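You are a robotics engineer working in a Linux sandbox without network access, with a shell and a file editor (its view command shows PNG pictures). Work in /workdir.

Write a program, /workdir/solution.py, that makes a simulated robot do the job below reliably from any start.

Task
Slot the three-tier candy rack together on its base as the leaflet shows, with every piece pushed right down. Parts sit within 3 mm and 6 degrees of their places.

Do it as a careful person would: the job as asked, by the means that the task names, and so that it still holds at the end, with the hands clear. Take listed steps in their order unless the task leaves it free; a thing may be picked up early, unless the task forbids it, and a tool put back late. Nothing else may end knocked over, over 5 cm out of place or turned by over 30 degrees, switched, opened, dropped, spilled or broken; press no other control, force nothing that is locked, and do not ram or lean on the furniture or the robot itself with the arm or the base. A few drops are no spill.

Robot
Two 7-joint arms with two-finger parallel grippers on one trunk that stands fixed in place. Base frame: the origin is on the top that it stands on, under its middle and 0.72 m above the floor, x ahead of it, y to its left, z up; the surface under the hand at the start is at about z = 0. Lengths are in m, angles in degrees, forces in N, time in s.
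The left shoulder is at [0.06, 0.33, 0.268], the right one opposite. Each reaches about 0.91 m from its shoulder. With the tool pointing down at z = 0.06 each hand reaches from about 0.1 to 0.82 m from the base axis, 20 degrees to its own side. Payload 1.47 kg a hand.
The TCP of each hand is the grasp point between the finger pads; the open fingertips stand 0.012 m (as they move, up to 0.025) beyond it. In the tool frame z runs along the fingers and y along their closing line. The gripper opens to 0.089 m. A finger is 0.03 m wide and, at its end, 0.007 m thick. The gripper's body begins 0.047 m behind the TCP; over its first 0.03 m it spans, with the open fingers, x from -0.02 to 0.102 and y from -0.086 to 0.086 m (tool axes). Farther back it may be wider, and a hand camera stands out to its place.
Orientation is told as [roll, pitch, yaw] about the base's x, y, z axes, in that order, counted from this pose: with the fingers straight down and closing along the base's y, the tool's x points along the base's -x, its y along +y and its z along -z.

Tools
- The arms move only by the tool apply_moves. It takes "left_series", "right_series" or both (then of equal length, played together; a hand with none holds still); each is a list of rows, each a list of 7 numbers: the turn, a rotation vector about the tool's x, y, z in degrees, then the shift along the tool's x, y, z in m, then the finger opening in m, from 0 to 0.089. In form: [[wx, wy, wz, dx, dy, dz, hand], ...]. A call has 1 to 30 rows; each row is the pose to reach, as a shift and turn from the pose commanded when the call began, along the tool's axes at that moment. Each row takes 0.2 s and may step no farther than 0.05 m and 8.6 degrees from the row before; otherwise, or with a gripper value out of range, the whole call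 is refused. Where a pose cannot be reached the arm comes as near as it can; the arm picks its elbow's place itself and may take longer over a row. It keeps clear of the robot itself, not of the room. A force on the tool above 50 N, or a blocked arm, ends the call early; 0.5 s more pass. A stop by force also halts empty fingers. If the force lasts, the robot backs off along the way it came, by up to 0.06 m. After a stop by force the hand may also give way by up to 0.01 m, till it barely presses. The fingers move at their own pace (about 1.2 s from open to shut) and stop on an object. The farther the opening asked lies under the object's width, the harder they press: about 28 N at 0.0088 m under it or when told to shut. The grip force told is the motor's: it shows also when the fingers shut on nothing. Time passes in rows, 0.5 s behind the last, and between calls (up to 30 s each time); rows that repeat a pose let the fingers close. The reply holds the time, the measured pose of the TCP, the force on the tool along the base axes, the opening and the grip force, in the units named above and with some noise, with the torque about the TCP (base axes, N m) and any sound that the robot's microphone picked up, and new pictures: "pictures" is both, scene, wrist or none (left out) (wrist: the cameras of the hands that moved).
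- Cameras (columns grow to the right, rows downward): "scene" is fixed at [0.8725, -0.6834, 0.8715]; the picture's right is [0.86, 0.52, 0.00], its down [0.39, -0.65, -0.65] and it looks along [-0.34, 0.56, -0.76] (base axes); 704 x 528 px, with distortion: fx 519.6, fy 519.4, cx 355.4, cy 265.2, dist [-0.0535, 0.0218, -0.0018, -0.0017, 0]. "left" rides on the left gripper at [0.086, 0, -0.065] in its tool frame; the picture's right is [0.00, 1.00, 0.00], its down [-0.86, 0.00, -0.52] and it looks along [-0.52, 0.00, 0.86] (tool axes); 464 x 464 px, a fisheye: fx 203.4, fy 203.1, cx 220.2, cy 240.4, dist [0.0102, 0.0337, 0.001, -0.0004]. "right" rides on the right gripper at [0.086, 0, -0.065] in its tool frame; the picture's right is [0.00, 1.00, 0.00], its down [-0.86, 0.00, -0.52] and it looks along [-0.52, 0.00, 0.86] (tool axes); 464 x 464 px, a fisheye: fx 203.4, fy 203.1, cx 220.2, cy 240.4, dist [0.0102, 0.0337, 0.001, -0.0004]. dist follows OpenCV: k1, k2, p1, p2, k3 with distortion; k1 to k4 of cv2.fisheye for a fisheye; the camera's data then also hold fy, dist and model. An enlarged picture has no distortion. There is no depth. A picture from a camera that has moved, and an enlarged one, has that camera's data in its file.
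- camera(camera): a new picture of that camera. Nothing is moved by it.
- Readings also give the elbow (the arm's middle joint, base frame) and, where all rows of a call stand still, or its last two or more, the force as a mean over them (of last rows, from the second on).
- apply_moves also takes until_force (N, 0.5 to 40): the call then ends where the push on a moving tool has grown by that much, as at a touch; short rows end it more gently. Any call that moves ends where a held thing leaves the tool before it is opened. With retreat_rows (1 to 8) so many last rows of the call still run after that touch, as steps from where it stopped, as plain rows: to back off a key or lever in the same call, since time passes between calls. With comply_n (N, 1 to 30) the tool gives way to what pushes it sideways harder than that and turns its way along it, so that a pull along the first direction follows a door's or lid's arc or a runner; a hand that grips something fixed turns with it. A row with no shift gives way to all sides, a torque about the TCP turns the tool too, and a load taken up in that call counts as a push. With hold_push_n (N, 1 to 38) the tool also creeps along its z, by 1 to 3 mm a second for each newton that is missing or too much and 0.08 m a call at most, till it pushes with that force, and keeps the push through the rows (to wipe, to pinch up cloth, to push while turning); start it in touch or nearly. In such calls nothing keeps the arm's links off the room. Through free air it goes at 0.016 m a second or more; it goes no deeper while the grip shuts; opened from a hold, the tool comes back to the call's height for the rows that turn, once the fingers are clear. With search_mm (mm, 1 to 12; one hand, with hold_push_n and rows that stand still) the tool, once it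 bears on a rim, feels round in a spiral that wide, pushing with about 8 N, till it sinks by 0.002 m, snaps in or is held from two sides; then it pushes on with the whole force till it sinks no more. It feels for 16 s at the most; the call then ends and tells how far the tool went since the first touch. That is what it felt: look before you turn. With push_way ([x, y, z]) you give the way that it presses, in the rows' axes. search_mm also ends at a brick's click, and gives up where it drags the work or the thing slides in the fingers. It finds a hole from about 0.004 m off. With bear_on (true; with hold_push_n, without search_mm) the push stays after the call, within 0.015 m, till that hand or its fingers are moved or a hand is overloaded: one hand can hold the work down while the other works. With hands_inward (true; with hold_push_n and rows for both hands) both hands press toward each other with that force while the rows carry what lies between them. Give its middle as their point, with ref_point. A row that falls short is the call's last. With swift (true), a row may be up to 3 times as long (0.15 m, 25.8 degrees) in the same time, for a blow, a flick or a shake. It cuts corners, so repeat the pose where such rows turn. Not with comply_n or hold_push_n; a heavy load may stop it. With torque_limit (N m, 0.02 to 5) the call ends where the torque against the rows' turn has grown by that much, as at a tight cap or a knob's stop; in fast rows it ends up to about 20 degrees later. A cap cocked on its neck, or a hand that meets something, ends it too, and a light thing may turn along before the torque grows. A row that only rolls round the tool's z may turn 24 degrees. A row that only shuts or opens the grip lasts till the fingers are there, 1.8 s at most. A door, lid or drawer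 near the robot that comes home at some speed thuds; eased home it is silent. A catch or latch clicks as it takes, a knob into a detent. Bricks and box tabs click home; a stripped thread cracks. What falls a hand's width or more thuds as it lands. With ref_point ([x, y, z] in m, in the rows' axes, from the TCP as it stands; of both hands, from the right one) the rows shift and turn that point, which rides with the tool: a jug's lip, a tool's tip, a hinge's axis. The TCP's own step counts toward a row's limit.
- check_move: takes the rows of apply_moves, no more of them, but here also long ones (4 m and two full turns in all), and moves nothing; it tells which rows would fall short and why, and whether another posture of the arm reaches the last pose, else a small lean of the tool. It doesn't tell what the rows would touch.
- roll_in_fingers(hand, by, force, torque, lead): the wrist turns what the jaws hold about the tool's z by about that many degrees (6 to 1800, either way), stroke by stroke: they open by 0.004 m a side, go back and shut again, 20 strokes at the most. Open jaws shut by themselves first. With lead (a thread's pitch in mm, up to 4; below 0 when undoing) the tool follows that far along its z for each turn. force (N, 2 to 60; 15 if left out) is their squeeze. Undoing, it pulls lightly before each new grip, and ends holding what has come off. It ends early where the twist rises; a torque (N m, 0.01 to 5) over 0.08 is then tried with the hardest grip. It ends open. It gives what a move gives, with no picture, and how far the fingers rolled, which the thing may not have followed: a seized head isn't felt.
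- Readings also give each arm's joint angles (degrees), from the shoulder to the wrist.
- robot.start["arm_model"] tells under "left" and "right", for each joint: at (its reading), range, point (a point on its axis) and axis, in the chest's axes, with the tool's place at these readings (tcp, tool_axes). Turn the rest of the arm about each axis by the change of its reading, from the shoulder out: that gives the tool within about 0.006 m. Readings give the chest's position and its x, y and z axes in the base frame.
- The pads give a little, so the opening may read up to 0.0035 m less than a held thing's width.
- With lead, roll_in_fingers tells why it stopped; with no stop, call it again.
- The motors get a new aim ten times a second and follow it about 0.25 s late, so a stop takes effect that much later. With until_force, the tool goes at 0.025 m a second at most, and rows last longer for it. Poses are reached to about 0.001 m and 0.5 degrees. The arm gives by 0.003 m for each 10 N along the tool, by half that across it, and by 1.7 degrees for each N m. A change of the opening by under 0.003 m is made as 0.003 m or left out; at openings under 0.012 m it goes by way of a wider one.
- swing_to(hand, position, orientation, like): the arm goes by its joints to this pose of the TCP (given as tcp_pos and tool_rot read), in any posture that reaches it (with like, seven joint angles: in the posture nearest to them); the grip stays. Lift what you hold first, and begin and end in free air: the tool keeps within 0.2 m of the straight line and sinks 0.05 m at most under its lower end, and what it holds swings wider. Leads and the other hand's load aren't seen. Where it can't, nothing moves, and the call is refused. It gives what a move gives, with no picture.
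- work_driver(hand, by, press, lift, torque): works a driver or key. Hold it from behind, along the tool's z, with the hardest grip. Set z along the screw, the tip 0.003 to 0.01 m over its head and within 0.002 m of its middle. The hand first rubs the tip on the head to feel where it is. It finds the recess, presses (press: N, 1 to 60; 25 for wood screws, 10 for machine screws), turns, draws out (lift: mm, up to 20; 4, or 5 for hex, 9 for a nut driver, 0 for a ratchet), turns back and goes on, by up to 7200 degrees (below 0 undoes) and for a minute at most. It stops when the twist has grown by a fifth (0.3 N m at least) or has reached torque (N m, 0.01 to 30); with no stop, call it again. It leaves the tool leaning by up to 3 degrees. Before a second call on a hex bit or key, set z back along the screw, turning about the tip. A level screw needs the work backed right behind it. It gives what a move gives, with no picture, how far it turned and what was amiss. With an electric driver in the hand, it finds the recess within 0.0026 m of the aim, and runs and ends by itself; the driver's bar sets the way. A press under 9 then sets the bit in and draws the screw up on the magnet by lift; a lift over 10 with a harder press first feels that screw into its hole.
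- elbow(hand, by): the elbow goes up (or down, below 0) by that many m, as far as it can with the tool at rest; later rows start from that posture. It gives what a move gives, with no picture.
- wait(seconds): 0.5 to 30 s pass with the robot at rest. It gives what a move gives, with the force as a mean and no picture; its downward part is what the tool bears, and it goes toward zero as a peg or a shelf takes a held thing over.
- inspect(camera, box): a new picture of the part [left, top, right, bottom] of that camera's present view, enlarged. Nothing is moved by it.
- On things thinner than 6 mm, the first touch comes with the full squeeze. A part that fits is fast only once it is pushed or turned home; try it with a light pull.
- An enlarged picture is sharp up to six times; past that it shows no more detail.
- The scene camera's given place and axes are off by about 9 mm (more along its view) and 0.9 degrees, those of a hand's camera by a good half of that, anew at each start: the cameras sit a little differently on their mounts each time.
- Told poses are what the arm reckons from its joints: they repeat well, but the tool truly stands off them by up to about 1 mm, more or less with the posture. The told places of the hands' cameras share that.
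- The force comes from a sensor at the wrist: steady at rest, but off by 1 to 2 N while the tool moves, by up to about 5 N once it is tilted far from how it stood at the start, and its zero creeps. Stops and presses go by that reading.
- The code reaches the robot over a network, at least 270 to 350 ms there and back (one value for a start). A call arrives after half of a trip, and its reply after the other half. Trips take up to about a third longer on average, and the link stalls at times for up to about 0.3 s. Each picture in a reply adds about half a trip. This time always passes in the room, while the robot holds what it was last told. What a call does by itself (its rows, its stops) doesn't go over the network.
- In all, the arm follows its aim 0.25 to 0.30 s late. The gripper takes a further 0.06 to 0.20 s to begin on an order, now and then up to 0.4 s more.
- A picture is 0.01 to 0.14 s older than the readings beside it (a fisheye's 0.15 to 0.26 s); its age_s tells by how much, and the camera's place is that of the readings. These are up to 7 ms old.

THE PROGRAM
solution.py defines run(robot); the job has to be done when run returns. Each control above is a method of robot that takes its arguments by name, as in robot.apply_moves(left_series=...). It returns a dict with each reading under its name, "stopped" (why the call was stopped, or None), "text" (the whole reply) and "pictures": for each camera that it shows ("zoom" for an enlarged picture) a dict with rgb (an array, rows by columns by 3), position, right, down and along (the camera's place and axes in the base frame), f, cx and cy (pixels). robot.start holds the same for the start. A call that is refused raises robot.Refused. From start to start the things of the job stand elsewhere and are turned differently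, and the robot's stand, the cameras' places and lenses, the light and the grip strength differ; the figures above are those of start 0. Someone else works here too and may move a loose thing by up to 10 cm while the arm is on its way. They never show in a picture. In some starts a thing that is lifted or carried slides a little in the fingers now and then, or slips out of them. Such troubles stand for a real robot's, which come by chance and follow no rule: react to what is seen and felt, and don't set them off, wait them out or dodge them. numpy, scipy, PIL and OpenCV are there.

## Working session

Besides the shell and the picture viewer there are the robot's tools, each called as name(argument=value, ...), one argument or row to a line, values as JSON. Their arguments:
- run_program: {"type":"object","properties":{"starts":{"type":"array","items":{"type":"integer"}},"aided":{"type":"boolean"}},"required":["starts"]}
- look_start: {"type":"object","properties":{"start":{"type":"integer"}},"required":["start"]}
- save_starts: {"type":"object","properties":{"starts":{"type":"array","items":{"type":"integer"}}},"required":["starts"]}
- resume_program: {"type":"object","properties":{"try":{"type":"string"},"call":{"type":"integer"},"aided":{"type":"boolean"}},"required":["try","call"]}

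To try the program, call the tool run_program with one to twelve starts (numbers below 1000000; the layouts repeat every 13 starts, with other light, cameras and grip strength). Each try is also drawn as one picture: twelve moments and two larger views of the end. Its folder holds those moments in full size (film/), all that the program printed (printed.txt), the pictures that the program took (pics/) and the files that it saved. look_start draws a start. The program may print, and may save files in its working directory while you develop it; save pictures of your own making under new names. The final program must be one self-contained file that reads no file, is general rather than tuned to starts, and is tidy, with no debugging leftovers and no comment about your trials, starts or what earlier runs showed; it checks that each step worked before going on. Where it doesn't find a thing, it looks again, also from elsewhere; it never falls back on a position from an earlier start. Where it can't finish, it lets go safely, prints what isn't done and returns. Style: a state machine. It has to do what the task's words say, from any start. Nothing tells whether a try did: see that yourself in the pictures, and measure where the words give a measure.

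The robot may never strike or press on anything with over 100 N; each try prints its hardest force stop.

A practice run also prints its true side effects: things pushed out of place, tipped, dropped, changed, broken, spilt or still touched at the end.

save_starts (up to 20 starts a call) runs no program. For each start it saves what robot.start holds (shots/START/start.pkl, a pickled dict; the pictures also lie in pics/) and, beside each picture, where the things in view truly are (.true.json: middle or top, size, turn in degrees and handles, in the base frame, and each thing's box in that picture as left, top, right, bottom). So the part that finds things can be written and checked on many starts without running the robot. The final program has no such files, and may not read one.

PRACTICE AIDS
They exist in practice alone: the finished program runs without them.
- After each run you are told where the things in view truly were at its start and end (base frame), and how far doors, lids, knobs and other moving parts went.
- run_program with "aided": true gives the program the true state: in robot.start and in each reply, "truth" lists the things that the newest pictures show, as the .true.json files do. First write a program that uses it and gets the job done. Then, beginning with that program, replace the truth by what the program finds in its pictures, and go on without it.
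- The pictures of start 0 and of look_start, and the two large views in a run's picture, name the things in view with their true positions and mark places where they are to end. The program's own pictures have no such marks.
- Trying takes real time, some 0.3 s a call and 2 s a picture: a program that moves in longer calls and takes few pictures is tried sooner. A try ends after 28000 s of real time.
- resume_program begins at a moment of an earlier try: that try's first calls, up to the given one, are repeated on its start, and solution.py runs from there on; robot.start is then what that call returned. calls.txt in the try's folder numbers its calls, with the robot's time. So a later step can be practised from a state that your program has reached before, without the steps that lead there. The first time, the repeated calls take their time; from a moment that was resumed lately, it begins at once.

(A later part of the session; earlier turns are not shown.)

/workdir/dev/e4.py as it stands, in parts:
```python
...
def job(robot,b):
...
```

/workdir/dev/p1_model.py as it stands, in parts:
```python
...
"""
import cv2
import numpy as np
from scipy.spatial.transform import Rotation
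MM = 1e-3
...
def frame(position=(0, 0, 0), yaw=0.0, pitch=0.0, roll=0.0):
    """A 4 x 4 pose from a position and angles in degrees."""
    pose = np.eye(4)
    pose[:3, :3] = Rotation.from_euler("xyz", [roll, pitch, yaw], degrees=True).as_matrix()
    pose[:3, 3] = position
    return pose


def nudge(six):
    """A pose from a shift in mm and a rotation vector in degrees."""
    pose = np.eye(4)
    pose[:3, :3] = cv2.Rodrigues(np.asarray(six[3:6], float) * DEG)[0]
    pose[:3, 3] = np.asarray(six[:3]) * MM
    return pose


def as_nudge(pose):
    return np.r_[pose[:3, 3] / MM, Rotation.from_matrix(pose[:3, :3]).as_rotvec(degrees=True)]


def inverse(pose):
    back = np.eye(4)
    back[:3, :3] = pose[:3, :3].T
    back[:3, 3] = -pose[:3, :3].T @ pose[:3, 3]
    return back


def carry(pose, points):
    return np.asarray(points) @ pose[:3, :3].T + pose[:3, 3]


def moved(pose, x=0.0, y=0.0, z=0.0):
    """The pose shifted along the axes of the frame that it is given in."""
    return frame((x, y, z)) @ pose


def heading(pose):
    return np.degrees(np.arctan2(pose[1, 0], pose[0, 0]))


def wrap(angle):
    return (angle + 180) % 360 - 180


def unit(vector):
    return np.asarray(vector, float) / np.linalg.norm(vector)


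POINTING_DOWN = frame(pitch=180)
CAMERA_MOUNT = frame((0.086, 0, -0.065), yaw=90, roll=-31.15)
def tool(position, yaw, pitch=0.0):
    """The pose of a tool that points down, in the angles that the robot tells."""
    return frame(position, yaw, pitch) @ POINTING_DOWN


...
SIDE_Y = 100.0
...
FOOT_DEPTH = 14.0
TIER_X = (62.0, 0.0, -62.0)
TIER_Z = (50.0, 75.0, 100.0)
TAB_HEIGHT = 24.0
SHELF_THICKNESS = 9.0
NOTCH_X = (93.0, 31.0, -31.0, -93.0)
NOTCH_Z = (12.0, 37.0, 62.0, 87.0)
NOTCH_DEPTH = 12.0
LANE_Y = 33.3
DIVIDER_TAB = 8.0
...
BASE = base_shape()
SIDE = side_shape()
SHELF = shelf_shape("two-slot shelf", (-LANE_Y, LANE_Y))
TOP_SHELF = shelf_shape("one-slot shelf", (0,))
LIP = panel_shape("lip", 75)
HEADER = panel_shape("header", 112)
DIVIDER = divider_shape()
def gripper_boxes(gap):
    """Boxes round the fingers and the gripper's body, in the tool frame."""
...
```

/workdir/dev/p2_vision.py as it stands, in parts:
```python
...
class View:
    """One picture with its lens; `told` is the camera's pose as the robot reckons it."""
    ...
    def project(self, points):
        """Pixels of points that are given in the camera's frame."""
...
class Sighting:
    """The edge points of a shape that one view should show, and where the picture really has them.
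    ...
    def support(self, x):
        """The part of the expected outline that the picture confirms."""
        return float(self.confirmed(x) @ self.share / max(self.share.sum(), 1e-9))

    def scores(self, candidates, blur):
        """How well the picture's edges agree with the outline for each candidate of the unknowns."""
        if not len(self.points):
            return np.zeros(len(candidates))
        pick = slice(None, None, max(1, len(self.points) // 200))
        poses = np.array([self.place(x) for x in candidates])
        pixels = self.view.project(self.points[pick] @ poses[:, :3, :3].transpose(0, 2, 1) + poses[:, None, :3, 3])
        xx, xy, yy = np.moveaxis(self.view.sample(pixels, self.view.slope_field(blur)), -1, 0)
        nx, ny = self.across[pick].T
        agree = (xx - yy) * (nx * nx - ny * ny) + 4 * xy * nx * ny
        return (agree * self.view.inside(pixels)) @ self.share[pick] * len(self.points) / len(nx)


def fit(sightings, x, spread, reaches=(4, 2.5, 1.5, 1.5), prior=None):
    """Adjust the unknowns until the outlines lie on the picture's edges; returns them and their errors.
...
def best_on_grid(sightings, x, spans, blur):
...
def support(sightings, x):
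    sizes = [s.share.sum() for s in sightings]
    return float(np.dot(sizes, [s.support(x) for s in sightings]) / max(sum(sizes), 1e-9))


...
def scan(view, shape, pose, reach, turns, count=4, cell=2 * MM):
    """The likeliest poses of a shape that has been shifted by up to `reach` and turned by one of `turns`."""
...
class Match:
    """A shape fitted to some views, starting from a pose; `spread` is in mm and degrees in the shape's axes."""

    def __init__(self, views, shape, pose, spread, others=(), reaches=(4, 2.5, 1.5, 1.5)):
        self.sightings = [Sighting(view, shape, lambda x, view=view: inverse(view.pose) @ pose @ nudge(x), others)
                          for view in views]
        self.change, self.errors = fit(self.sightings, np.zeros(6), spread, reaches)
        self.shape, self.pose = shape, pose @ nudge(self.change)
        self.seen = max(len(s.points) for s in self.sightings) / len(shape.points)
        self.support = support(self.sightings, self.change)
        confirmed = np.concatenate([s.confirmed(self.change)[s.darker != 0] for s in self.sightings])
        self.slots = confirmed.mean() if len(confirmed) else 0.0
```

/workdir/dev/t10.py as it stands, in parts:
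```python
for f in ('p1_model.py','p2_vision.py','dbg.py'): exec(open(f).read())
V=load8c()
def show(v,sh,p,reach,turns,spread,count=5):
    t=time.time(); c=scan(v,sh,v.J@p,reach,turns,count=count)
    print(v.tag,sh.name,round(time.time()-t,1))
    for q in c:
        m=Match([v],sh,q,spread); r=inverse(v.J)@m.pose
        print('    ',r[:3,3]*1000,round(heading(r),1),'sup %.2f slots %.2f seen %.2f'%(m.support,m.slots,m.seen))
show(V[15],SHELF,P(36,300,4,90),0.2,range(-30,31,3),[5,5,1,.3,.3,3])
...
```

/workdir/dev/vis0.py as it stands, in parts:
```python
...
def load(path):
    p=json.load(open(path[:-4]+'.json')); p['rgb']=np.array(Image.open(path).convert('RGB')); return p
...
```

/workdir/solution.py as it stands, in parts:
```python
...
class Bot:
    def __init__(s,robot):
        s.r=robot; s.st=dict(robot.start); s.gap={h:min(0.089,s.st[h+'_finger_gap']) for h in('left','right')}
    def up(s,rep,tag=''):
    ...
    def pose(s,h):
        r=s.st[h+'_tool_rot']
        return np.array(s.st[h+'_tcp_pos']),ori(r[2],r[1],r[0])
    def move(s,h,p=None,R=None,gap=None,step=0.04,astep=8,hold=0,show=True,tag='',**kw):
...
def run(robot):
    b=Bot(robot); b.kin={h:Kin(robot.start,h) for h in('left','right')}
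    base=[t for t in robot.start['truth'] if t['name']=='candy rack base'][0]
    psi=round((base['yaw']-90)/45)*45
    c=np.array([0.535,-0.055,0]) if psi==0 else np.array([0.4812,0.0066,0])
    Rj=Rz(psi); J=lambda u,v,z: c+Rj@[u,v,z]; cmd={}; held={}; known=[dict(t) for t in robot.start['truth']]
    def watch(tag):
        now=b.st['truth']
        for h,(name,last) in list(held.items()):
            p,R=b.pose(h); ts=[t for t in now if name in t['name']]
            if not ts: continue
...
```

```bash
cd /workdir/dev; python - <<'E'
s=open('p2_vision.py').read()
s=s.replace("pick = slice(None, None, max(1, len(self.points) // 200))","pick = slice(None, None, 1 + len(self.points) * len(candidates) // 500000)")
s=s.replace('''    """A shape fitted to some views, starting from a pose; `spread` is in mm and degrees in the shape's axes."""

    def __init__(self, views, shape, pose, spread, others=(), reaches=(4, 2.5, 1.5, 1.5)):
        self.sightings = [Sighting(view, shape, lambda x, view=view: inverse(view.pose) @ pose @ nudge(x), others)
                          for view in views]
        self.change, self.errors = fit(self.sightings, np.zeros(6), spread, reaches)
''','''    """A shape fitted to some views, starting from a pose.

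    `spread` is in mm and degrees along the shape's own axes; `spans` asks for a grid search beforehand.
    """

    def __init__(self, views, shape, pose, spread, others=(), spans=None, reaches=(4, 2.5, 1.5, 1.5)):
        self.sightings = [Sighting(view, shape, lambda x, view=view: inverse(view.pose) @ pose @ nudge(x), others)
                          for view in views]
        start = best_on_grid(self.sightings, np.zeros(6), spans, 1.0) if spans else np.zeros(6)
        self.change, self.errors = fit(self.sightings, start, spread, reaches)
''')
open('p2_vision.py','w').write(s)
E
cat > p3_arm.py <<'E'


# ---------------------------------------------------------------- the arms

class Trouble(Exception):
    """Something that the present step cannot put right."""


class Kinematics:
    """One arm's chain, to choose postures with the elbow up and the joints well inside their ranges."""

    FREE_JOINTS = [0, 1, 3, 4, 5, 6]

    def __init__(self, start, hand):
        model = start["arm_model"][hand]
        chest = np.eye(4)
        chest[:3, :3], chest[:3, 3] = np.transpose(start["chest axes"]), start["chest position"]
        self.zero = np.array(model["at"], float)
        self.points = carry(chest, model["point"])
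        self.axes = np.array([unit(chest[:3, :3] @ axis) for axis in model["axis"]])
        self.tip = frame(carry(chest, model["tcp"]))
        self.tip[:3, :3] = Rotation.from_matrix(chest[:3, :3] @ np.transpose(model["tool_axes"])).as_matrix()
        self.shoulder = self.points[0]
        self.sense = np.sign(self.axes[0, 2])

    def forward(self, joints):
        pose, points, axes = np.eye(4), [], []
        for point, axis, angle in zip(self.points, self.axes, joints - self.zero):
            points.append(carry(pose, point))
            axes.append(pose[:3, :3] @ axis)
            pose = pose @ frame(point) @ nudge([0, 0, 0, *axis * angle]) @ frame(-point)
        return pose @ self.tip, np.array(points), np.array(axes)

    def bearing(self, position):
        return np.degrees(np.arctan2(*(position - self.shoulder)[1::-1]))

    def solve(self, target, near=None):
        """Joint angles for a tool pose, continuing from `near` if given; None if it is out of reach."""
        bearing = self.bearing(target[:3, 3])
        joints = np.array([self.sense * bearing, 10, 0, 110, 0, 60, wrap(self.sense * (bearing - heading(target)))]
                          if near is None else near, float)
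        for _ in range(40):
            pose, points, axes = self.forward(joints)
            miss = np.r_[target[:3, 3] - pose[:3, 3], 0.3 * Rotation.from_matrix(target[:3, :3] @ pose[:3, :3].T).as_rotvec()]
            if np.linalg.norm(miss) < 1e-4:
                return joints if near is not None else wrap(joints)
            slopes = np.vstack([np.cross(axes, pose[:3, 3] - points).T, 0.3 * axes.T])[:, self.FREE_JOINTS]
            step = np.linalg.solve(slopes.T @ slopes + 1e-5 * np.eye(6), slopes.T @ miss)
            joints[self.FREE_JOINTS] += np.degrees(step * min(1, 0.4 / np.abs(step).max()))
        return None

    def strain(self, poses):
        """How awkward a run of tool poses is; infinite where the arm cannot follow it."""
        joints, worst = None, 0.0
        for pose in poses:
            joints = self.solve(pose, joints)
            if joints is None or not 30 < joints[3] < 174 or abs(joints[6]) > 165 or abs(joints[4]) > 150:
                return np.inf
            excess = np.array([abs(joints[6]) - 135, joints[3] - 155, 55 - joints[3]])
            worst = max(worst, np.sum(np.maximum(excess / 10, 0) ** 2))
        return worst


def between(a, b, part):
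    """The pose that lies this part of the way from a to b."""
    return a @ nudge(part * as_nudge(inverse(a) @ b))


class Arm:
    """One arm: its readings, the pose last commanded (`aim`) and its camera's calibration."""

    def __init__(self, robot, hand):
        self.robot, self.hand = robot, hand
        self.chain = Kinematics(robot.start, hand)
        self.read(robot.start)
        self.aim, self.opening = self.pose, min(self.gap, 0.089)
        self.mount = CAMERA_MOUNT
        self.jig = None
        self.parked = False

    def read(self, reply):
        roll, pitch, yaw = reply[self.hand + "_tool_rot"]
        self.pose = frame(reply[self.hand + "_tcp_pos"], yaw, pitch, roll) @ POINTING_DOWN
        self.force = np.array(reply[self.hand + "_force"])
        self.gap, self.squeeze = reply[self.hand + "_finger_gap"], reply[self.hand + "_gripper_force"]
        self.stopped = reply.get("stopped")
        self.reply = reply

    def move(self, *legs, opening=None, look=False, **guards):
        """Go through legs of (pose, metres a row). With `look`, come to rest and return the camera's view."""
        self.parked = False
        self.opening = self.opening if opening is None else opening
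        poses = [self.aim]
        for pose, step in legs:
            start, change = poses[-1], as_nudge(inverse(poses[-1]) @ pose)
            count = int(np.ceil(max(np.linalg.norm(change[:3]) * MM / step, np.linalg.norm(change[3:]) / 8, 0.01)))
            poses += [between(start, pose, (k + 1) / count) for k in range(count)]
        poses = poses[1:] + poses[-1:] * (2 * look if legs else 1)
        while poses:
            part, poses = poses[:30], poses[30:]
            changes = [as_nudge(inverse(self.aim) @ pose) for pose in part]
            rows = [[*map(float, c[3:]), *map(float, c[:3] * MM), float(self.opening)] for c in changes]
            self.read(self.robot.apply_moves(**{self.hand + "_series": rows}, **guards,
                                             pictures="wrist" if look and not poses else "none"))
            miss = as_nudge(inverse(part[-1]) @ self.pose)
            astray = np.linalg.norm(miss[:3]) > 8 or np.linalg.norm(miss[3:]) > 4
            self.aim = self.pose if self.stopped or astray or "comply_n" in guards else part[-1]
            if self.stopped:
                return self.move(look=True) if look else None
            if astray and not guards:
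                raise Trouble(f"the {self.hand} arm cannot follow its path")
        return self.view(self.reply["pictures"][self.hand]) if look else None

    def swing(self, pose):
        """Go to a pose by the joints, into a posture with the elbow up."""
        joints = self.chain.solve(pose)
        if joints is None:
            raise Trouble(f"a pose is out of the {self.hand} arm's reach")
        angles = Rotation.from_matrix((pose @ POINTING_DOWN)[:3, :3]).as_euler("xyz", degrees=True)
        self.parked = False
        self.read(self.robot.swing_to(hand=self.hand, position=pose[:3, 3].tolist(),
                                      orientation=angles.tolist(), like=joints.tolist()))
        self.aim = self.pose if self.stopped else pose
        if self.stopped:
            raise Trouble(f"the {self.hand} arm met something on its way")

    def rise(self, height):
        if self.aim[2, 3] < height - 0.005:
            self.move((self.within_reach(moved(self.aim, z=height - self.aim[2, 3])), 0.045))

    def within_reach(self, pose):
        """The pose, drawn towards the shoulder as far as the arm needs."""
        inward = unit((self.chain.shoulder - pose[:3, 3]) * [1, 1, 0])
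        for distance in np.arange(0, 0.2, 0.01):
            candidate = moved(pose, *inward * distance)
            joints = self.chain.solve(candidate)
            if joints is not None and joints[3] > 38:
                return candidate
        return pose

    def view(self, picture):
        """The hand camera's picture, placed by the tool's pose and the calibrated mount."""
        view = View(picture)
        view.tool = view.told @ inverse(CAMERA_MOUNT)
        view.tool[:3, 3] = self.pose[:3, 3]
        view.pose = view.tool @ self.mount
        view.hiders = [(view.tool, gripper_boxes(self.gap))]
        return view

    def zoom(self, view, points):
        """An enlarged picture round some points, taken from where `view` was taken."""
        pixels = view.project(carry(inverse(view.pose), points))
        size = view.image.shape[0]
        half = np.clip(np.ptp(pixels, axis=0).max() / 2 + 8, size / 12, size / 2)
        middle = np.clip((pixels.min(0) + pixels.max(0)) / 2, half, size - half)
        reply = self.robot.inspect(camera=self.hand, box=[int(v) for v in (*middle - half, *middle + half)])
        close = View(reply["pictures"]["zoom"])
        turn = inverse(view.told) @ close.told
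        turn[:3, 3] = 0
        close.pose, close.tool, close.hiders = view.pose @ turn, view.tool, view.hiders
        return close
E
cat > p4_job.py <<'E'


# ---------------------------------------------------------------- the kit on its jig

def spot(x, y, z, yaw=0.0):
    """A pose in the jig's frame from millimetres."""
    return frame(np.array([x, y, z]) * MM, yaw)


class Kind:
    """How one kind of piece is stored, gripped and entered. Lengths are in mm."""

    def __init__(self, stock, width, opening, grip_height, entry, details=(), tilts=(0,), reversible=True):
        self.stock = stock
        self.width, self.opening = width * MM, opening * MM
        self.entry, self.details, self.reversible = entry * MM, details, reversible
        self.grips = [(tool(np.array([-1.2 * tilt * way, 0, grip_height + 0.2 * tilt]) * MM, yaw, tilt), tilt / 10)
                      for yaw, way in ((180, 1), (0, -1))[:1 + reversible] for tilt in tilts]


class Piece:
    """A piece of the rack: where it belongs and where it was last seen, both in the jig's frame."""

    def __init__(self, name, kind, shape, goal, passes=None):
        self.name, self.kind, self.shape, self.goal, self.passes = name, kind, shape, goal, passes
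        self.pose = None
        self.done = False
        self.tries = 0


def kit():
    """The pieces in the leaflet's order, and the places where the jig keeps them."""
    sides = Kind([spot(x, -300, -1, -90) for x in (-130, -78)], 9, 25, 84, FOOT_DEPTH,
                 [[(108, 0, 24), (47, 0, 74)]], reversible=False)
    shelves = Kind([spot(x, 300, 4, 90) for x in (-49, 36, 121)], 55, 70, 5, TAB_HEIGHT, tilts=(0, 10, 20))
    lips = Kind([spot(x, -300, -15, 90) for x in (130, 78, 26)], 6, 22, 85, NOTCH_DEPTH,
                [[(120, 0, 75), (70, 0, 75)], [(-120, 0, 75), (-40, 0, 75)]])
    header = Kind([spot(-26, -300, -15, 90)], 6, 22, 108, NOTCH_DEPTH,
                  [[(110, 0, 112), (70, 0, 112)], [(-120, 0, 112), (-40, 0, 112)]])
    dividers = Kind([spot(-130, 208 + 46 * k, -5) for k in range(5)], 6, 22, 30, DIVIDER_TAB,
                    [[(26, 0, 20), (-26, 0, 26)]])
    tops = [z + SHELF_THICKNESS for z in TIER_Z]
    pieces = [Piece(name, sides, SIDE, spot(0, y, 0)) for name, y in (("left side", SIDE_Y), ("right side", -SIDE_Y))]
    pieces += [Piece(f"shelf {k + 1}", shelves, shape, spot(TIER_X[k], 0, tops[k], 90))
               for k, shape in enumerate((SHELF, SHELF, TOP_SHELF))]
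    pieces += [Piece(f"lip {k + 1}", lips, LIP, spot(NOTCH_X[k], 0, NOTCH_Z[k] - NOTCH_DEPTH, 90), (tops[k], 1))
               for k in range(3)]
    pieces += [Piece("header", header, HEADER, spot(NOTCH_X[3], 0, NOTCH_Z[3] - NOTCH_DEPTH, 90), (tops[2], -1))]
    lanes = [(0, -LANE_Y), (0, LANE_Y), (1, -LANE_Y), (1, LANE_Y), (2, 0)]
    pieces += [Piece(f"divider {k + 1}", dividers, DIVIDER, spot(TIER_X[tier], y, tops[tier]))
               for k, (tier, y) in enumerate(lanes)]
    for kind in (sides, shelves, lips, header, dividers):
        for piece, pose in zip([p for p in pieces if p.kind is kind], kind.stock):
            piece.pose = pose
    return pieces


# ---------------------------------------------------------------- the job

HALF_TURN = frame(yaw=180)
TRAVEL_HEIGHT = 0.28
PARK_HEIGHT = 0.36
LOOK_RISE = 0.07
STANDING = (3, 3, 1, 0.5, 0.5, 2)


def top_of(shape, pose):
    return carry(pose, shape.points)[:, 2].max()


def bottom_of(shape, pose):
    return carry(pose, shape.boxes.reshape(-1, 3))[:, 2].min() - 3 * MM


class Job:
    """The state machine: each state does one step, checks it and returns the state to go on with."""

    def __init__(self, robot):
        self.robot = robot
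        self.arms = [Arm(robot, hand) for hand in ("right", "left")]
        self.pieces = kit()
        self.jig = None
        self.piece = self.arm = None

    def run(self):
        state = self.survey
        while state is not None:
            try:
                state = state()
            except (Trouble, self.robot.Refused) as trouble:
                print(f"Stopped: {trouble}")
                state = self.give_up if state not in (self.give_up, self.finish) else None
        missing = [piece.name for piece in self.pieces if not piece.done]
        print("Not done: " + ", ".join(missing) if missing else "The rack is assembled.")

    # ------------------------------------------------------------ helpers

    def park(self, arm):
        if not arm.parked:
            side = np.sign(arm.chain.shoulder[1])
            bearing = 35 * side
            arm.rise(PARK_HEIGHT)
            place = carry(frame(arm.chain.shoulder * [1, 1, 0], bearing), (0.38, 0, PARK_HEIGHT))
            arm.swing(tool(place, bearing + 180))
            arm.parked = True

    def take_over(self, arm):
        """Make this the working arm, with the other one out of its way."""
        for other in self.arms:
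            if other is not arm:
                self.park(other)
        self.arm = arm

    def others(self, piece):
        """The pieces that can hide this one from the working arm's camera."""
        jig = self.arm.jig
        return [(jig, BASE.boxes)] + [(jig @ p.pose, p.shape.boxes) for p in self.pieces if p is not piece]

    def match(self, views, pose, spread=STANDING, **options):
        """Fit the present piece to views of the working arm, from a pose in the jig's frame."""
        found = Match(views, self.piece.shape, self.arm.jig @ pose, spread, self.others(self.piece), **options)
        found.spot = inverse(self.arm.jig) @ found.pose
        return found

    def carry_height(self, piece, hold):
        """The tool's height at which the held piece clears everything between it and its place."""
        start, end = piece.pose[:2, 3], piece.goal[:2, 3]
        way = start + np.linspace(0, 1, 20)[:, None] * (end - start)
        near = [p for p in self.pieces if p is not piece and np.linalg.norm(way - p.pose[:2, 3], axis=1).min() < 0.25]
        top = max([0.03] + [top_of(p.shape, p.pose) for p in near])
        return top + 0.02 + (piece.goal @ inverse(hold))[2, 3] - bottom_of(piece.shape, piece.goal)

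    def plan(self, piece):
        """Choose the arm, the grip and the way round that strain the joints least."""
        options = []
        goals = (piece.goal, piece.goal @ HALF_TURN)[:1 + piece.kind.reversible]
        goal = min(goals, key=lambda g: abs(wrap(heading(g) - heading(piece.pose))))
        for arm in self.arms:
            for grip, cost in piece.kind.grips:
                start, end = (arm.jig @ pose @ grip for pose in (piece.pose, goal))
                high = moved(end, z=0.1)
                path = [moved(start, z=LOOK_RISE), start, between(start, high, 0.5), high, end]
                options.append((arm.chain.strain(path) + cost + (arm is not self.arm), arm, grip))
        cost, arm, self.grip = min(options, key=lambda option: option[0])
        if cost == np.inf:
            raise Trouble(f"the {piece.name} is out of reach")
        piece.goal = goal
        return arm

    def holding(self):
        return abs(self.arm.gap - self.piece.kind.width) < 0.0035 and self.arm.squeeze > 8

    def close_views(self, view):
        """The view together with enlargements of the held piece's telling details."""
        pose = view.tool @ self.hold
        facing = np.sign(self.hold[0, 0])
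        return [view] + [self.arm.zoom(view, carry(pose, np.array(points) * [facing, 1, 1] * MM))
                         for points in self.piece.kind.details]

    def measure_hold(self, view):
        """Measure how the piece sits in the fingers."""
        views = self.close_views(view)
        flat = self.piece.shape in (SIDE, SHELF, TOP_SHELF)
        spread = (3, 1, 3, 0.2, 2, 0.5) if flat else (0, 1, 0, 0.1, 0, 0.5)
        found = Match(views, self.piece.shape, view.tool @ self.hold, spread)
        self.hold = inverse(view.tool) @ found.pose
        return found

    def tool_for(self, x=0.0, z=0.0):
        """The tool's pose that holds the piece this far from its place."""
        return self.arm.jig @ moved(self.piece.goal, x=x, z=z) @ inverse(self.hold)

    def lift_above_seat(self):
        return (self.arm.pose @ self.hold)[2, 3] - (self.arm.jig @ self.piece.goal)[2, 3]

    def retry(self, state, reason):
        self.piece.tries += 1
        print(f"{self.piece.name}: {reason}")
        if self.piece.tries > 8:
            raise Trouble(f"the {self.piece.name} would not go into place")
        return state

    # ------------------------------------------------------------ states

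    def survey(self):
        """Find the base, first in the pictures at hand and then from above the table."""
        pictures = self.robot.start["pictures"]
        views = [arm.view(pictures[arm.hand]) for arm in self.arms] + [View(pictures["scene"])]
        lookouts = [(arm, x) for x in (0.35, 0.5) for arm in self.arms]
        while views or lookouts:
            if views:
                view = views.pop(0)
            else:
                arm, x = lookouts.pop(0)
                self.take_over(arm)
                arm.rise(PARK_HEIGHT)
                arm.swing(tool((x, arm.chain.shoulder[1] / 3, PARK_HEIGHT), 180))
                view = arm.move(look=True)
            guesses = scan(view, BASE, frame((0.5, 0, 0.03)), 0.4, range(0, 360, 4), cell=3 * MM)
            best = max((Match([view], BASE, pose, (10, 10, 15, 1, 1, 3)) for pose in guesses),
                       key=lambda found: found.support + found.slots)
            if best.support > 0.87 and best.slots > 0.87 and best.seen > 0.8:
                self.jig = frame(best.pose[:3, 3], heading(best.pose))
                return self.calibrate
        raise Trouble("the base is not to be seen")

    def calibrate(self):
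        """Look at the bare base from five poses to learn one hand camera's mount and the base's exact pose."""
        arm = next(arm for arm in self.arms if arm.jig is None)
        self.take_over(arm)
        centre = frame(self.jig[:3, 3], arm.chain.bearing(self.jig[:3, 3]))
        poses = [arm.within_reach(centre @ tool(position, 180 + turn, tilt)) for position, turn, tilt in (
            ((-0.04, -0.15, 0.24), -45, 0), ((0, 0, 0.14), -90, 0), ((-0.09, 0, 0.14), 0, 20),
            ((0, 0, 0.14), 90, 0), ((-0.04, 0.15, 0.24), 45, 0))]
        arm.rise(PARK_HEIGHT)
        arm.swing(moved(poses[0], z=0.03))
        views = [arm.move((pose, 0.04), opening=0.025, look=True) for pose in poses]
        guesses = scan(views[1], BASE, self.jig, 0.05, [*range(-4, 5, 2), *range(176, 185, 2)], count=2)
        results = []
        for guess in guesses:
            sightings = [Sighting(view, BASE, lambda x, view=view, guess=guess:
                                  inverse(view.tool @ CAMERA_MOUNT @ nudge(x[:6])) @ guess @ nudge(x[6:]))
                         for view in views]
            x = np.zeros(12)
            for sighting in sightings[1:4]:
                single = Match([sighting.view], BASE, guess, (10, 10, 15, 0.5, 0.5, 2),
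                               spans={0: (21, 3), 1: (21, 3), 2: (20, 5)})
                sighting.start = single.pose
            x = self.first_guess(sightings[1:4], guess)
            x, _ = fit(sightings, x, (6, 6, 6, 0.7, 0.7, 0.7, 15, 15, 20, 0.1, 0.1, 3), (6, 4, 2.5, 1.5, 1.5), np.zeros(12))
            results.append((support(sightings, x), guess, x))
        quality, guess, x = max(results, key=lambda result: result[0])
        if quality < 0.85:
            raise Trouble("the base cannot be measured")
        arm.mount = CAMERA_MOUNT @ nudge(x[:6])
        self.jig = arm.jig = guess @ nudge(x[6:])
        return self.choose if all(arm.jig is not None for arm in self.arms) else self.calibrate

    @staticmethod
    def first_guess(sightings, guess):
        """The mount's and the base's shifts that explain where the base appears in single views."""
        slopes = np.vstack([np.hstack([-s.view.pose[:3, :3], guess[:3, :3]]) for s in sightings])
        seen = np.concatenate([s.start[:3, 3] - guess[:3, 3] for s in sightings]) / MM
        shifts = np.linalg.solve(slopes.T @ slopes + np.diag([0.1] * 3 + [0.001] * 3), slopes.T @ seen)
        turn = np.mean([wrap(heading(s.start) - heading(guess)) for s in sightings])
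        return np.r_[shifts[:3], 0, 0, 0, shifts[3:], 0, 0, turn]

    def choose(self):
        self.piece = next((piece for piece in self.pieces if not piece.done), None)
        return self.find if self.piece else self.finish

    def find(self):
        """Look down on where the piece should be and pick it out among those of its kind."""
        piece = self.piece
        self.take_over(self.plan(piece))
        arm = self.arm
        above = arm.jig @ piece.pose @ self.grip
        arm.rise(TRAVEL_HEIGHT)
        arm.swing(arm.within_reach(moved(above, z=TRAVEL_HEIGHT - above[2, 3])))
        self.overview = arm.move(opening=piece.kind.opening, look=True)
        for twin in [p for p in self.pieces if p.kind is piece.kind and not p.done]:
            piece.pose, twin.pose = twin.pose, piece.pose
            found = self.match([self.overview], piece.pose)
            if self.convincing(found):
                piece.pose = found.spot
                return self.approach
            piece.pose, twin.pose = twin.pose, piece.pose
        return self.retry(self.find, "not seen")

    def convincing(self, found):
        if found.shape in (SHELF, TOP_SHELF):
            return found.support > 0.75 and found.slots > 0.85
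        return found.support > 0.5

    def approach(self):
        """Come close above the piece and measure it again."""
        piece, arm = self.piece, self.arm
        if self.plan(piece) is not arm:
            return self.find
        above = moved(arm.jig @ piece.pose @ self.grip, z=LOOK_RISE)
        if abs(wrap(heading(above) - heading(arm.aim))) > 60:
            return self.find
        level = arm.within_reach(moved(above, z=arm.aim[2, 3] - above[2, 3]))
        view = arm.move((level, 0.04), (above, 0.04), look=True)
        found = self.match([view], piece.pose, (3, 3, 0.5, 0.2, 0.2, 2))
        if not self.convincing(found):
            return self.retry(self.find, "not where it was")
        piece.pose = frame(found.spot[:3, 3], heading(found.spot))
        return self.grasp

    def grasp(self):
        """Lower the open fingers round the piece, shut them and check that they hold it."""
        piece, arm = self.piece, self.arm
        target = arm.jig @ piece.pose @ self.grip
        above = moved(target, z=LOOK_RISE)
        arm.move((moved(target, z=0.05), 0.01), (target, 0.005), until_force=7)
        if arm.stopped:
            arm.move((moved(arm.aim, z=above[2, 3] - arm.aim[2, 3]), 0.02))
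            return self.retry(self.find, "the fingers met something")
        view = arm.move(opening=max(0.0, piece.kind.width - 0.015), look=True)
        if not self.holding():
            arm.move(opening=piece.kind.opening)
            arm.move((above, 0.02))
            return self.retry(self.find, "the fingers missed it")
        self.hold = inverse(view.tool) @ arm.jig @ piece.pose
        self.measure_hold(view)
        return self.transport

    def transport(self):
        """Lift the piece out and carry it over its place."""
        piece, arm = self.piece, self.arm
        height = self.carry_height(piece, self.hold) + arm.jig[2, 3]
        out = moved(arm.aim, z=0.04)
        up = arm.within_reach(moved(arm.aim, z=height - arm.aim[2, 3]))
        over = moved(self.tool_for(), z=height - self.tool_for()[2, 3])
        view = arm.move((out, 0.013), (up, 0.03), (up, 0.03), (over, 0.035), look=True)
        if not self.holding():
            raise Trouble(f"the {piece.name} slipped out of the fingers")
        self.measure_hold(view)
        return self.align

    def align(self):
        """Hold the piece just above its slots and measure it there until it is in line."""
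        piece, arm = self.piece, self.arm
        aside, lift = 0.0, piece.kind.entry
        if piece.passes:
            aside, lift = 2 * MM * piece.passes[1], piece.passes[0] * MM - piece.goal[2, 3]
        for _ in range(4):
            hover = self.tool_for(aside, lift + 0.01)
            level = moved(hover, z=max(0.0, arm.aim[2, 3] - hover[2, 3]))
            view = arm.move((level, 0.01), (between(level, hover, 0.8), 0.025), (hover, 0.01), look=True)
            if not self.holding():
                raise Trouble(f"the {piece.name} slipped out of the fingers")
            self.measure_hold(view)
            error = as_nudge(inverse(hover) @ self.tool_for(aside, lift + 0.01))
            if np.abs(error).max() < 1.5:
                break
        return self.insert

    def insert(self):
        """Lower the piece into its slots, giving way sideways, until it stands on its seat."""
        piece, arm = self.piece, self.arm
        aside, lift = 0.0, piece.kind.entry
        if piece.passes:
            aside, lift = 2 * MM * piece.passes[1], piece.passes[0] * MM - piece.goal[2, 3] - 0.004
            arm.move((self.tool_for(aside, lift + 0.012), 0.004), (self.tool_for(aside, lift), 0.004), until_force=6)
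            aside = -0.3 * MM * piece.passes[1]
        else:
            lift += 0.006
        if not arm.stopped:
            arm.move((self.tool_for(aside, lift), 0.004))
            arm.move((self.tool_for(aside, -0.005), 0.0022), until_force=10, comply_n=1.5)
        lift = self.lift_above_seat()
        if lift > 0.0025:
            arm.move((moved(arm.aim, z=0.01), 0.005))
            return self.retry(self.align, f"it stops {lift / MM:.0f} mm above its seat")
        return self.release

    def release(self):
        """Let go, draw back and check in the picture that the piece sits in its place."""
        piece, arm = self.piece, self.arm
        arm.move(opening=piece.kind.width + 0.012)
        arm.aim = arm.pose
        view = arm.move((moved(arm.aim, z=0.03), 0.015), (moved(arm.aim, z=LOOK_RISE), 0.03), look=True)
        found = self.match([view], piece.goal, (3, 3, 3, 1, 1, 1))
        piece.pose, piece.done = piece.goal, True
        return self.choose

    def give_up(self):
        return self.finish

    def finish(self):
        for arm in self.arms:
            self.park(arm)


def run(robot):
    Job(robot).run()
E
cat > dbg_run.py <<'E'


# ======== debugging wrapper (not part of the final program)
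import pickle, time, traceback, sys
np.set_printoptions(precision=1,suppress=True,linewidth=200)
class Proxy:
    def __init__(s,robot):
        s._r=robot; s.Refused=robot.Refused; s.log=[]; s.truth=robot.start.get('truth'); s.clock=0; s.tag=''
        s.start={k:v for k,v in robot.start.items() if k!='truth'}; s.log.append(('start','',{},dict(robot.start)))
    def __getattr__(s,name):
        f=getattr(s._r,name)
        def call(**kw):
            rep=f(**kw); s.log.append((name,s.tag,kw,dict(rep))); s.truth=rep.get('truth',s.truth); s.clock=rep.get('clock',s.clock)
            odd=[l for l in rep['text'].split('\n') if any(w in l for w in('sound','heard','out of reach','thud','microphone','left the tool'))]
            if odd: note('   TEXT',len(s.log)-1,s.tag,odd[0][:150],loud=True)
            if HOOK[0]: HOOK[0]()
            return {k:v for k,v in rep.items() if k!='truth'}
        return call
NOTES=[]; HOOK=[None]
def note(*a,loud=False):
    t=' '.join(str(x) for x in a); NOTES.append(t)
    if loud: print(t)
def true_jig(truth):
    b=[t for t in truth if t['name']=='candy rack base'][0]; psi=round((b['yaw']-90)/45)*45
    return frame((0.535,-0.055,0.029)) if psi==0 else frame((0.4812,0.0066,0.029),psi)
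TNAME={'side':'side','two-slot shelf':'shelf','one-slot shelf':'shelf','lip':'lip','header':'header','divider':'divider'}
def centre_of(shape): return np.array({'side':(0,0,55),'lip':(0,0,37.5),'header':(0,0,56),'divider':(0,0,9)}.get(shape.name,(0,0,-4.5)))*MM
def run(robot):
    px=Proxy(robot); job=Job(px); T=true_jig(px.truth) if px.truth else None; states=[]; known=[dict(t) for t in px.truth or []]; last=[None]
    def nearest(shape,pose):
        c=carry(pose,centre_of(shape)); ts=[t for t in px.truth or [] if TNAME[shape.name] in t['name']]
        if not ts: return None,None
        t=min(ts,key=lambda t:np.linalg.norm(np.array(t['centre'])-c)); return t,(np.array(t['centre'])-c)
    def hook():
        if not px.truth: return
        p=job.piece; st=px.tag.split(' ')[0]; hold=getattr(job,'hold',None)
        if p is not None and hold is not None and st in('transport','align','insert'):
            rep=px.log[-1][3]; h=job.arm.hand
            if h+'_tcp_pos' in rep:
                tl=toolpose(rep,h); t,d=nearest(p.shape,tl@hold)
                if t:
                    cur=np.r_[carry(inverse(tl),t['centre'])/MM,t['tilt']]
                    if last[0] is not None and last[0][0] is p and (np.abs(cur-last[0][1])[:3].max()>1.7 or abs(cur[3]-last[0][1][3])>1.5): note('   SLIP',len(px.log)-1,px.tag,px.clock,last[0][1],'->',cur,'gap',rep[h+'_finger_gap'],loud=True); last[0]=(p,cur)
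                    if last[0] is None or last[0][0] is not p: last[0]=(p,cur)
        elif st in('find','approach','calibrate','survey'):
            last[0]=None
            for t in px.truth:
                ks=[k for k in known if k['name']==t['name']]; d=min([np.linalg.norm(np.array(k['centre'])-t['centre']) for k in ks] or [0])
                done=any(q.done and TNAME[q.shape.name] in t['name'] and np.linalg.norm(carry(T@q.goal,centre_of(q.shape))-t['centre'])<0.0025 for q in job.pieces)
                if d>0.003 and not done: note('   MOVED',len(px.log)-1,px.tag,px.clock,t['name'],'to jig',carry(inverse(T),t['centre'])/MM,round(t['yaw']-heading(T)),t['tilt'],'by',round(d*1000),loud=True)
                if d>0.003 or not ks: known.append(dict(t))
    HOOK[0]=hook
    def toolpose(r,h):
        a=r[h+'_tool_rot']; return frame(r[h+'_tcp_pos'],a[2],a[1],a[0])@POINTING_DOWN
    def wrapstate(name):
        f=getattr(job,name)
        def g():
            px.tag=name+' '+(job.piece.name if job.piece else ''); n0=len(px.log); t0=time.process_time()
            try: return f()
            finally:
                p,a=job.piece,job.arm; hold=getattr(job,'hold',None); msg=''
                if a is not None and a.jig is not None:
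                    if name=='calibrate': msg='%s mount %s'%(a.hand,as_nudge(inverse(CAMERA_MOUNT)@a.mount).round(2).tolist())+(' jig err %s'%as_nudge(inverse(T)@a.jig).round(2).tolist() if T is not None else '')
                    elif p is not None and name in('find','approach'): msg='%s %s %.1f'%(a.hand[0],p.pose[:3,3]/MM,heading(p.pose))
                    elif p is not None and hold is not None and name in('grasp','transport','align','insert'):
                        msg='hold %s'%as_nudge(job.grip@hold)+' at %s F %s'%(as_nudge(inverse(a.jig@p.goal)@a.pose@hold),a.force)
                        t,d=nearest(p.shape,a.pose@hold)
                        if t: msg+=' true-est %s tilt %s'%((a.jig@p.goal)[:3,:3].T@d/MM,t['tilt'])
                    elif p is not None and name=='release' and T is not None:
                        t,d=nearest(p.shape,T@p.goal)
                        if t: msg='true err %s tilt %s'%(T[:3,:3].T@d/MM,t['tilt'])
                note(n0,px.tag,px.clock,msg,'cpu %.1f'%(time.process_time()-t0))
                states.append(dict(name=name,n0=n0,n1=len(px.log),piece=job.pieces.index(p) if p else None,hand=a.hand if a else None,hold=hold,grip=getattr(job,'grip',None),
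                    poses=[q.pose for q in job.pieces],goals=[q.goal for q in job.pieces],done=[q.done for q in job.pieces],cal={x.hand:(x.mount,x.jig) for x in job.arms}))
        setattr(job,name,g)
    for n in STATES:
        if hasattr(job,n): wrapstate(n)
    M0=Match.__init__
    def minit(s,*a,**k):
        M0(s,*a,**k)
        if px.tag.split(' ')[0] not in('survey','calibrate','search'): note('      match',s.shape.name,s.change,'err',s.errors,'sup %.2f slots %.2f seen %.2f'%(s.support,s.slots,s.seen))
    Match.__init__=minit
    try: job.run()
    except Exception: traceback.print_exc(file=sys.stdout)
    finally:
        Match.__init__=M0
        pickle.dump((px.log,states),open('log.pkl','wb')); open('notes.txt','w').write('\n'.join(NOTES)+'\n')
STATES='survey calibrate choose find search approach grasp transport align insert release check press regrip inspect give_up finish'.split()
E
cat > build.sh <<'E'
#!/bin/bash
cd /workdir/dev
if [ "$1" = final ]; then cat p1_model.py p2_vision.py p3_arm.py p4_job.py > ../solution.py; else cat p1_model.py p2_vision.py p3_arm.py p4_job.py dbg_run.py > ../solution.py; fi
python -c "import ast;ast.parse(open('/workdir/solution.py').read())" && wc -l ../solution.py
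E
chmod +x build.sh; ./build.sh
cat > t11.py <<'E'
exec(open('../solution.py').read())
class R: Refused=KeyError
for n,J in ((0,frame((0.535,-0.055,0.029))),(1,frame((0.4812,0.0066,0.029),-45))):
    r=R(); r.start=pickle.load(open('../shots/%d/start.pkl'%n,'rb')); job=Job(r)
    t=time.time(); print(job.survey().__name__,job.jig[:3,3]*1000,heading(job.jig),time.time()-t)
    for a in job.arms: a.jig=J; print(a.chain.sense,a.chain.solve(a.pose))
    job.arm=job.arms[1]
    for p in job.pieces:
        t=time.time(); job.arm=job.plan(p); g=job.grip
        h=job.carry_height(p,inverse(g))+0.029
        print(p.name,job.arm.hand,g[:3,3]*1000,round(heading(g)),job.arm.chain.solve(J@p.pose@g),job.arm.chain.solve(J@p.goal@g),'carry',round(h,3),round(time.time()-t,2))
        p.pose=p.goal
E
python t11.py
```

```text
1139 ../solution.py
calibrate [535.7 -62.2  30.3] -0.4355854621017892 3.6433141231536865
1.0 [  18.7  -20.7    0.   127.9    0.    72.8 -161.3]
-1.0 [  18.5  -21.1    0.   123.4   -0.    77.7 -161.4]
left side right [ 0.  0. 84.] 0 [ -4.1 -12.9   0.  151.7   0.   41.2  85.9] [38.3 32.6  0.  91.4  0.  56.1 38.3] carry 0.27 0.06
right side right [ 0.  0. 84.] 0 [ -3.5  -3.1   0.  141.5   0.   41.6  86.4] [ 20.3  15.1   0.  117.9   0.   46.9  20.2] carry 0.271 0.06
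shelf 1 right [-12.   0.   7.] 0 [ 51.3  54.3   0.   69.    8.3  49.2 -43.7] [ 23.5  30.2   0.   99.7  12.6  46.8 -75. ] carry 0.192 0.26
shelf 2 left [0. 0. 5.] 0 [  9.4  25.3   0.  117.4  -0.   37.3  99.4] [ 39.   33.3   0.   89.3  -0.   57.4 129. ] carry 0.19 0.27
shelf 3 left [0. 0. 5.] 0 [ 8.1 38.6  0.  94.8 -0.  46.5 98.1] [ 43.   22.7   0.  101.5  -0.   55.8 133. ] carry 0.19 0.28
lip 1 right [ 0.  0. 85.] 0 [ -2.3  33.7   0.   92.    0.   54.3 -92.3] [ 25.9  37.7   0.   82.8   0.   59.5 -64.2] carry 0.261 0.1
lip 2 right [ 0.  0. 85.] 0 [ -2.5  24.4   0.  106.8   0.   48.8 -92.6] [ 28.6  25.1   0.   98.5   0.   56.4 -61.5] carry 0.261 0.1
lip 3 right [ 0.  0. 85.] 0 [ -2.8  15.8   0.  119.7   0.   44.5 -92.8] [ 31.8  13.6   0.  110.8   0.   55.6 -58.2] carry 0.261 0.1
header right [  0.   0. 108.] 0 [ -3.1   4.7   0.  130.2   0.   45.1 -93.2] [ 35.8   1.2   0.  118.3   0.   60.5 -54.2] carry 0.285 0.1
divider 1 right [ 0.  0. 30.] 0 [54.5 35.6  0.  97.   0.  47.4 54.5] [24.3 29.1  0.  96.   0.  54.9 24.2] carry 0.274 0.07
divider 2 right [ 0.  0. 30.] 0 [56.9 42.6  0.  85.   0.  52.4 56.9] [29.9 35.   0.  86.6  0.  58.4 29.9] carry 0.274 0.07
divider 3 right [ 0.  0. 30.] 0 [59.1 51.2  0.  69.8  0.  59.  59. ] [ 27.   17.1   0.  109.7   0.   53.2  27. ] carry 0.274 0.06
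divider 4 left [ 0.  0. 30.] 0 [  6.4  -2.9   0.  154.   -0.   28.9   6.4] [36.5 27.6  0.  94.  -0.  58.4 36.5] carry 0.274 0.06
divider 5 left [ 0.  0. 30.] 0 [ -1.2  -3.2   0.  154.4  -0.   28.8  -1.2] [43.  21.   0.  99.6 -0.  59.4 43. ] carry 0.274 0.11
calibrate [477.6   6.5  25. ] -44.43678785428133 3.3906948566436768
1.0 [  33.   -21.3    0.   125.    -0.    76.3 -147. ]
-1.0 [  15.1  -25.7    0.   127.    -0.    78.7 -164.9]
left side left [ 0.  0. 84.] 0 [ 75.2   7.3   0.  128.8   0.   43.9 -59.8] [ 27.2  23.1   0.  106.3   0.   50.6 -17.8] carry 0.27 0.05
right side left [ 0.  0. 84.] 0 [ 72.2  14.9   0.  118.4   0.   46.6 -62.8] [ 48.4  18.7   0.  112.8   0.   48.5   3.4] carry 0.271 0.03
shelf 1 left [0. 0. 5.] 0 [ 7.3 38.9  0.  94.3  0.  46.8 52.3] [38.3 31.8  0.  96.2  0.  52.  83.3] carry 0.19 0.44
shelf 2 left [0. 0. 5.] 0 [11.7 53.1  0.  69.2  0.  57.8 56.7] [ 37.5  18.8   0.  111.7   0.   49.5  82.5] carry 0.19 0.49
shelf 3 left [-24.   0.   9.] 0 [ 21.8  62.4   0.   55.  -22.1  56.5  78.1] [ 47.4   6.2   0.  124.9 -25.4  52.7 108.6] carry 0.194 0.47
lip 1 left [ 0.  0. 85.] 180 [ 64.4  55.6   0.   54.4   0.   70.  -70.6] [ 38.6  36.1   0.   85.5   0.   58.4 -96.4] carry 0.261 0.1
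lip 2 left [ 0.  0. 85.] 0 [ 65.9  42.2   0.   77.8   0.   60.  110.9] [ 37.9  22.5   0.  102.5   0.   55.   82.9] carry 0.261 0.09
lip 3 left [ 0.  0. 85.] 0 [ 67.7  32.4   0.   94.1   0.   53.5 112.7] [ 37.1   9.7   0.  116.    0.   54.3  82.1] carry 0.261 0.08
header left [  0.   0. 108.] 0 [ 69.8  22.    0.  106.3   0.   51.7 114.8] [ 35.9  -4.7   0.  125.    0.   59.8  80.9] carry 0.285 0.08
divider 1 left [ 0.  0. 30.] 0 [ 10.1  18.2   0.  125.2   0.   36.5 -35. ] [41.5 29.2  0.  95.9  0.  54.9 -3.5] carry 0.274 0.13
divider 2 left [ 0.  0. 30.] 0 [  5.8  22.4   0.  118.7   0.   38.9 -39.2] [35.1 30.7  0.  93.6  0.  55.8 -9.9] carry 0.274 0.13
divider 3 left [ 0.  0. 30.] 0 [  2.1  27.1   0.  111.2   0.   41.7 -43. ] [ 41.1  16.1   0.  111.    0.   52.8  -3.9] carry 0.274 0.11
divider 4 left [ 0.  0. 30.] 0 [ -1.3  32.3   0.  102.6   0.   45.1 -46.3] [ 34.   17.7   0.  108.8   0.   53.5 -11. ] carry 0.274 0.09
divider 5 left [ 0.  0. 30.] 0 [ -4.3  38.1   0.   92.7   0.   49.2 -49.3] [ 36.5   3.9   0.  122.7   0.   53.4  -8.5] carry 0.274 0.09
```

```bash
cd /workdir/dev; python - <<'E'
s=open('p4_job.py').read()
a=s.index('        options = []\n        goals'); b=s.index('    def holding')
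s=s[:a]+'''        options = []
        goals = (piece.goal, piece.goal @ HALF_TURN)[:1 + piece.kind.reversible]
        for arm, goal, (grip, cost) in itertools.product(self.arms, goals, piece.kind.grips):
            turn = abs(wrap(heading(goal) - heading(piece.pose)))
            camera_backwards = (goal @ grip)[0, 0] < -0.5
            if camera_backwards:
                continue
            start, end = (arm.jig @ pose @ grip for pose in (piece.pose, goal))
            high = moved(end, z=0.1)
            cost += arm.chain.strain([moved(start, z=LOOK_RISE), start, between(start, high, 0.5), high, end])
            cost += 8 * np.linalg.norm((start[:3, 3] - arm.chain.shoulder)[:2]) + turn / 90 + (arm is not self.arm)
            options.append((cost + 0.1 * (grip is not self.grip), arm, grip, goal))
        cost, arm, self.grip, piece.goal = min(options, key=lambda option: option[0])
        if cost == np.inf:
            raise Trouble(f"the {piece.name} is out of reach")
        return arm

'''+s[b:]
s=s.replace("self.piece = self.arm = None","self.piece = self.arm = self.grip = self.hold = None")
open('p4_job.py','w').write(s)
s=open('p1_model.py').read()
s=s.replace("import cv2\n","import itertools\n\nimport cv2\n")
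open('p1_model.py','w').write(s)
E
./build.sh; python t11.py
```

```text
1143 ../solution.py
calibrate [535.7 -62.2  30.3] -0.4355854621017892 3.6655993461608887
1.0 [  18.7  -20.7    0.   127.9    0.    72.8 -161.3]
-1.0 [  18.5  -21.1    0.   123.4   -0.    77.7 -161.4]
left side right [ 0.  0. 84.] 0 [ -4.1 -12.9   0.  151.7   0.   41.2  85.9] [38.3 32.6  0.  91.4  0.  56.1 38.3] carry 0.27 0.06
right side right [ 0.  0. 84.] 0 [ -3.5  -3.1   0.  141.5   0.   41.6  86.4] [ 20.3  15.1   0.  117.9   0.   46.9  20.2] carry 0.271 0.05
shelf 1 left [0. 0. 5.] 0 [ 11.2  13.3   0.  136.4  -0.   30.3 101.3] [ 35.6  45.7   0.   72.7  -0.   61.5 125.6] carry 0.19 0.52
shelf 2 left [0. 0. 5.] 0 [  9.4  25.3   0.  117.4  -0.   37.3  99.4] [ 39.   33.3   0.   89.3  -0.   57.4 129. ] carry 0.19 0.57
shelf 3 left [0. 0. 5.] 0 [ 8.1 38.6  0.  94.8 -0.  46.5 98.1] [ 43.   22.7   0.  101.5  -0.   55.8 133. ] carry 0.19 0.83
lip 1 right [ 0.  0. 85.] 0 [ -2.3  33.7   0.   92.    0.   54.3 -92.3] [ 25.9  37.7   0.   82.8   0.   59.5 -64.2] carry 0.261 0.37
lip 2 right [ 0.  0. 85.] 0 [ -2.5  24.4   0.  106.8   0.   48.8 -92.6] [ 28.6  25.1   0.   98.5   0.   56.4 -61.5] carry 0.261 0.26
lip 3 right [ 0.  0. 85.] 0 [ -2.8  15.8   0.  119.7   0.   44.5 -92.8] [ 31.8  13.6   0.  110.8   0.   55.6 -58.2] carry 0.261 0.18
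header right [  0.   0. 108.] 0 [ -3.1   4.7   0.  130.2   0.   45.1 -93.2] [ 35.8   1.2   0.  118.3   0.   60.5 -54.2] carry 0.285 0.17
divider 1 right [ 0.  0. 30.] 0 [54.5 35.6  0.  97.   0.  47.4 54.5] [24.3 29.1  0.  96.   0.  54.9 24.2] carry 0.274 0.06
divider 2 left [ 0.  0. 30.] 0 [ 20.8   0.7   0.  149.7  -0.   29.6  20.8] [33.2 39.7  0.  78.8 -0.  61.5 33.2] carry 0.274 0.07
divider 3 left [ 0.  0. 30.] 0 [ 13.8  -1.5   0.  152.4  -0.   29.1  13.8] [41.3 36.2  0.  80.3 -0.  63.5 41.4] carry 0.274 0.05
divider 4 left [ 0.  0. 30.] 0 [  6.4  -2.9   0.  154.   -0.   28.9   6.4] [36.5 27.6  0.  94.  -0.  58.4 36.5] carry 0.274 0.05
divider 5 left [ 0.  0. 30.] 0 [ -1.2  -3.2   0.  154.4  -0.   28.8  -1.2] [43.  21.   0.  99.6 -0.  59.4 43. ] carry 0.274 0.08
calibrate [477.6   6.5  25. ] -44.43678785428133 4.72938346862793
1.0 [  33.   -21.3    0.   125.    -0.    76.3 -147. ]
-1.0 [  15.1  -25.7    0.   127.    -0.    78.7 -164.9]
left side left [ 0.  0. 84.] 0 [ 75.2   7.3   0.  128.8   0.   43.9 -59.8] [ 27.2  23.1   0.  106.3   0.   50.6 -17.8] carry 0.27 0.04
right side left [ 0.  0. 84.] 0 [ 72.2  14.9   0.  118.4   0.   46.6 -62.8] [ 48.4  18.7   0.  112.8   0.   48.5   3.4] carry 0.271 0.03
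shelf 1 left [0. 0. 5.] 0 [ 7.3 38.9  0.  94.3  0.  46.8 52.3] [38.3 31.8  0.  96.2  0.  52.  83.3] carry 0.19 0.72
shelf 2 left [0. 0. 5.] 0 [11.7 53.1  0.  69.2  0.  57.8 56.7] [ 37.5  18.8   0.  111.7   0.   49.5  82.5] carry 0.19 0.75
shelf 3 left [-24.   0.   9.] 0 [ 21.8  62.4   0.   55.  -22.1  56.5  78.1] [ 47.4   6.2   0.  124.9 -25.4  52.7 108.6] carry 0.194 0.85
lip 1 right [ 0.  0. 85.] 0 [  6.2 -19.9   0.  160.5   0.   39.4 -38.8] [ 29.1  23.7   0.  105.1  -0.   51.2 -15.9] carry 0.261 0.17
lip 2 right [ 0.  0. 85.] 0 [ 14.7 -27.    0.  165.9   0.   41.1 -30.3] [ 35.4  19.2   0.  107.3  -0.   53.5  -9.6] carry 0.261 0.15
lip 3 right [ 0.  0. 85.] 0 [ 25.  -33.1   0.  169.9   0.   43.2 -20. ] [ 41.9  16.2   0.  107.2  -0.   56.6  -3.1] carry 0.261 0.16
header right [  0.   0. 108.] 0 [ 36.8 -41.1   0.  170.    0.   51.1  -8.2] [ 48.5  13.5   0.  102.7  -0.   63.8   3.5] carry 0.285 0.13
divider 1 left [ 0.  0. 30.] 0 [ 10.1  18.2   0.  125.2   0.   36.5 -35. ] [41.5 29.2  0.  95.9  0.  54.9 -3.5] carry 0.274 0.12
divider 2 left [ 0.  0. 30.] 0 [  5.8  22.4   0.  118.7   0.   38.9 -39.2] [35.1 30.7  0.  93.6  0.  55.8 -9.9] carry 0.274 0.12
divider 3 left [ 0.  0. 30.] 0 [  2.1  27.1   0.  111.2   0.   41.7 -43. ] [ 41.1  16.1   0.  111.    0.   52.8  -3.9] carry 0.274 0.11
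divider 4 left [ 0.  0. 30.] 0 [ -1.3  32.3   0.  102.6   0.   45.1 -46.3] [ 34.   17.7   0.  108.8   0.   53.5 -11. ] carry 0.274 0.11
divider 5 left [ 0.  0. 30.] 0 [ -4.3  38.1   0.   92.7   0.   49.2 -49.3] [ 36.5   3.9   0.  122.7   0.   53.4  -8.5] carry 0.274 0.11
```

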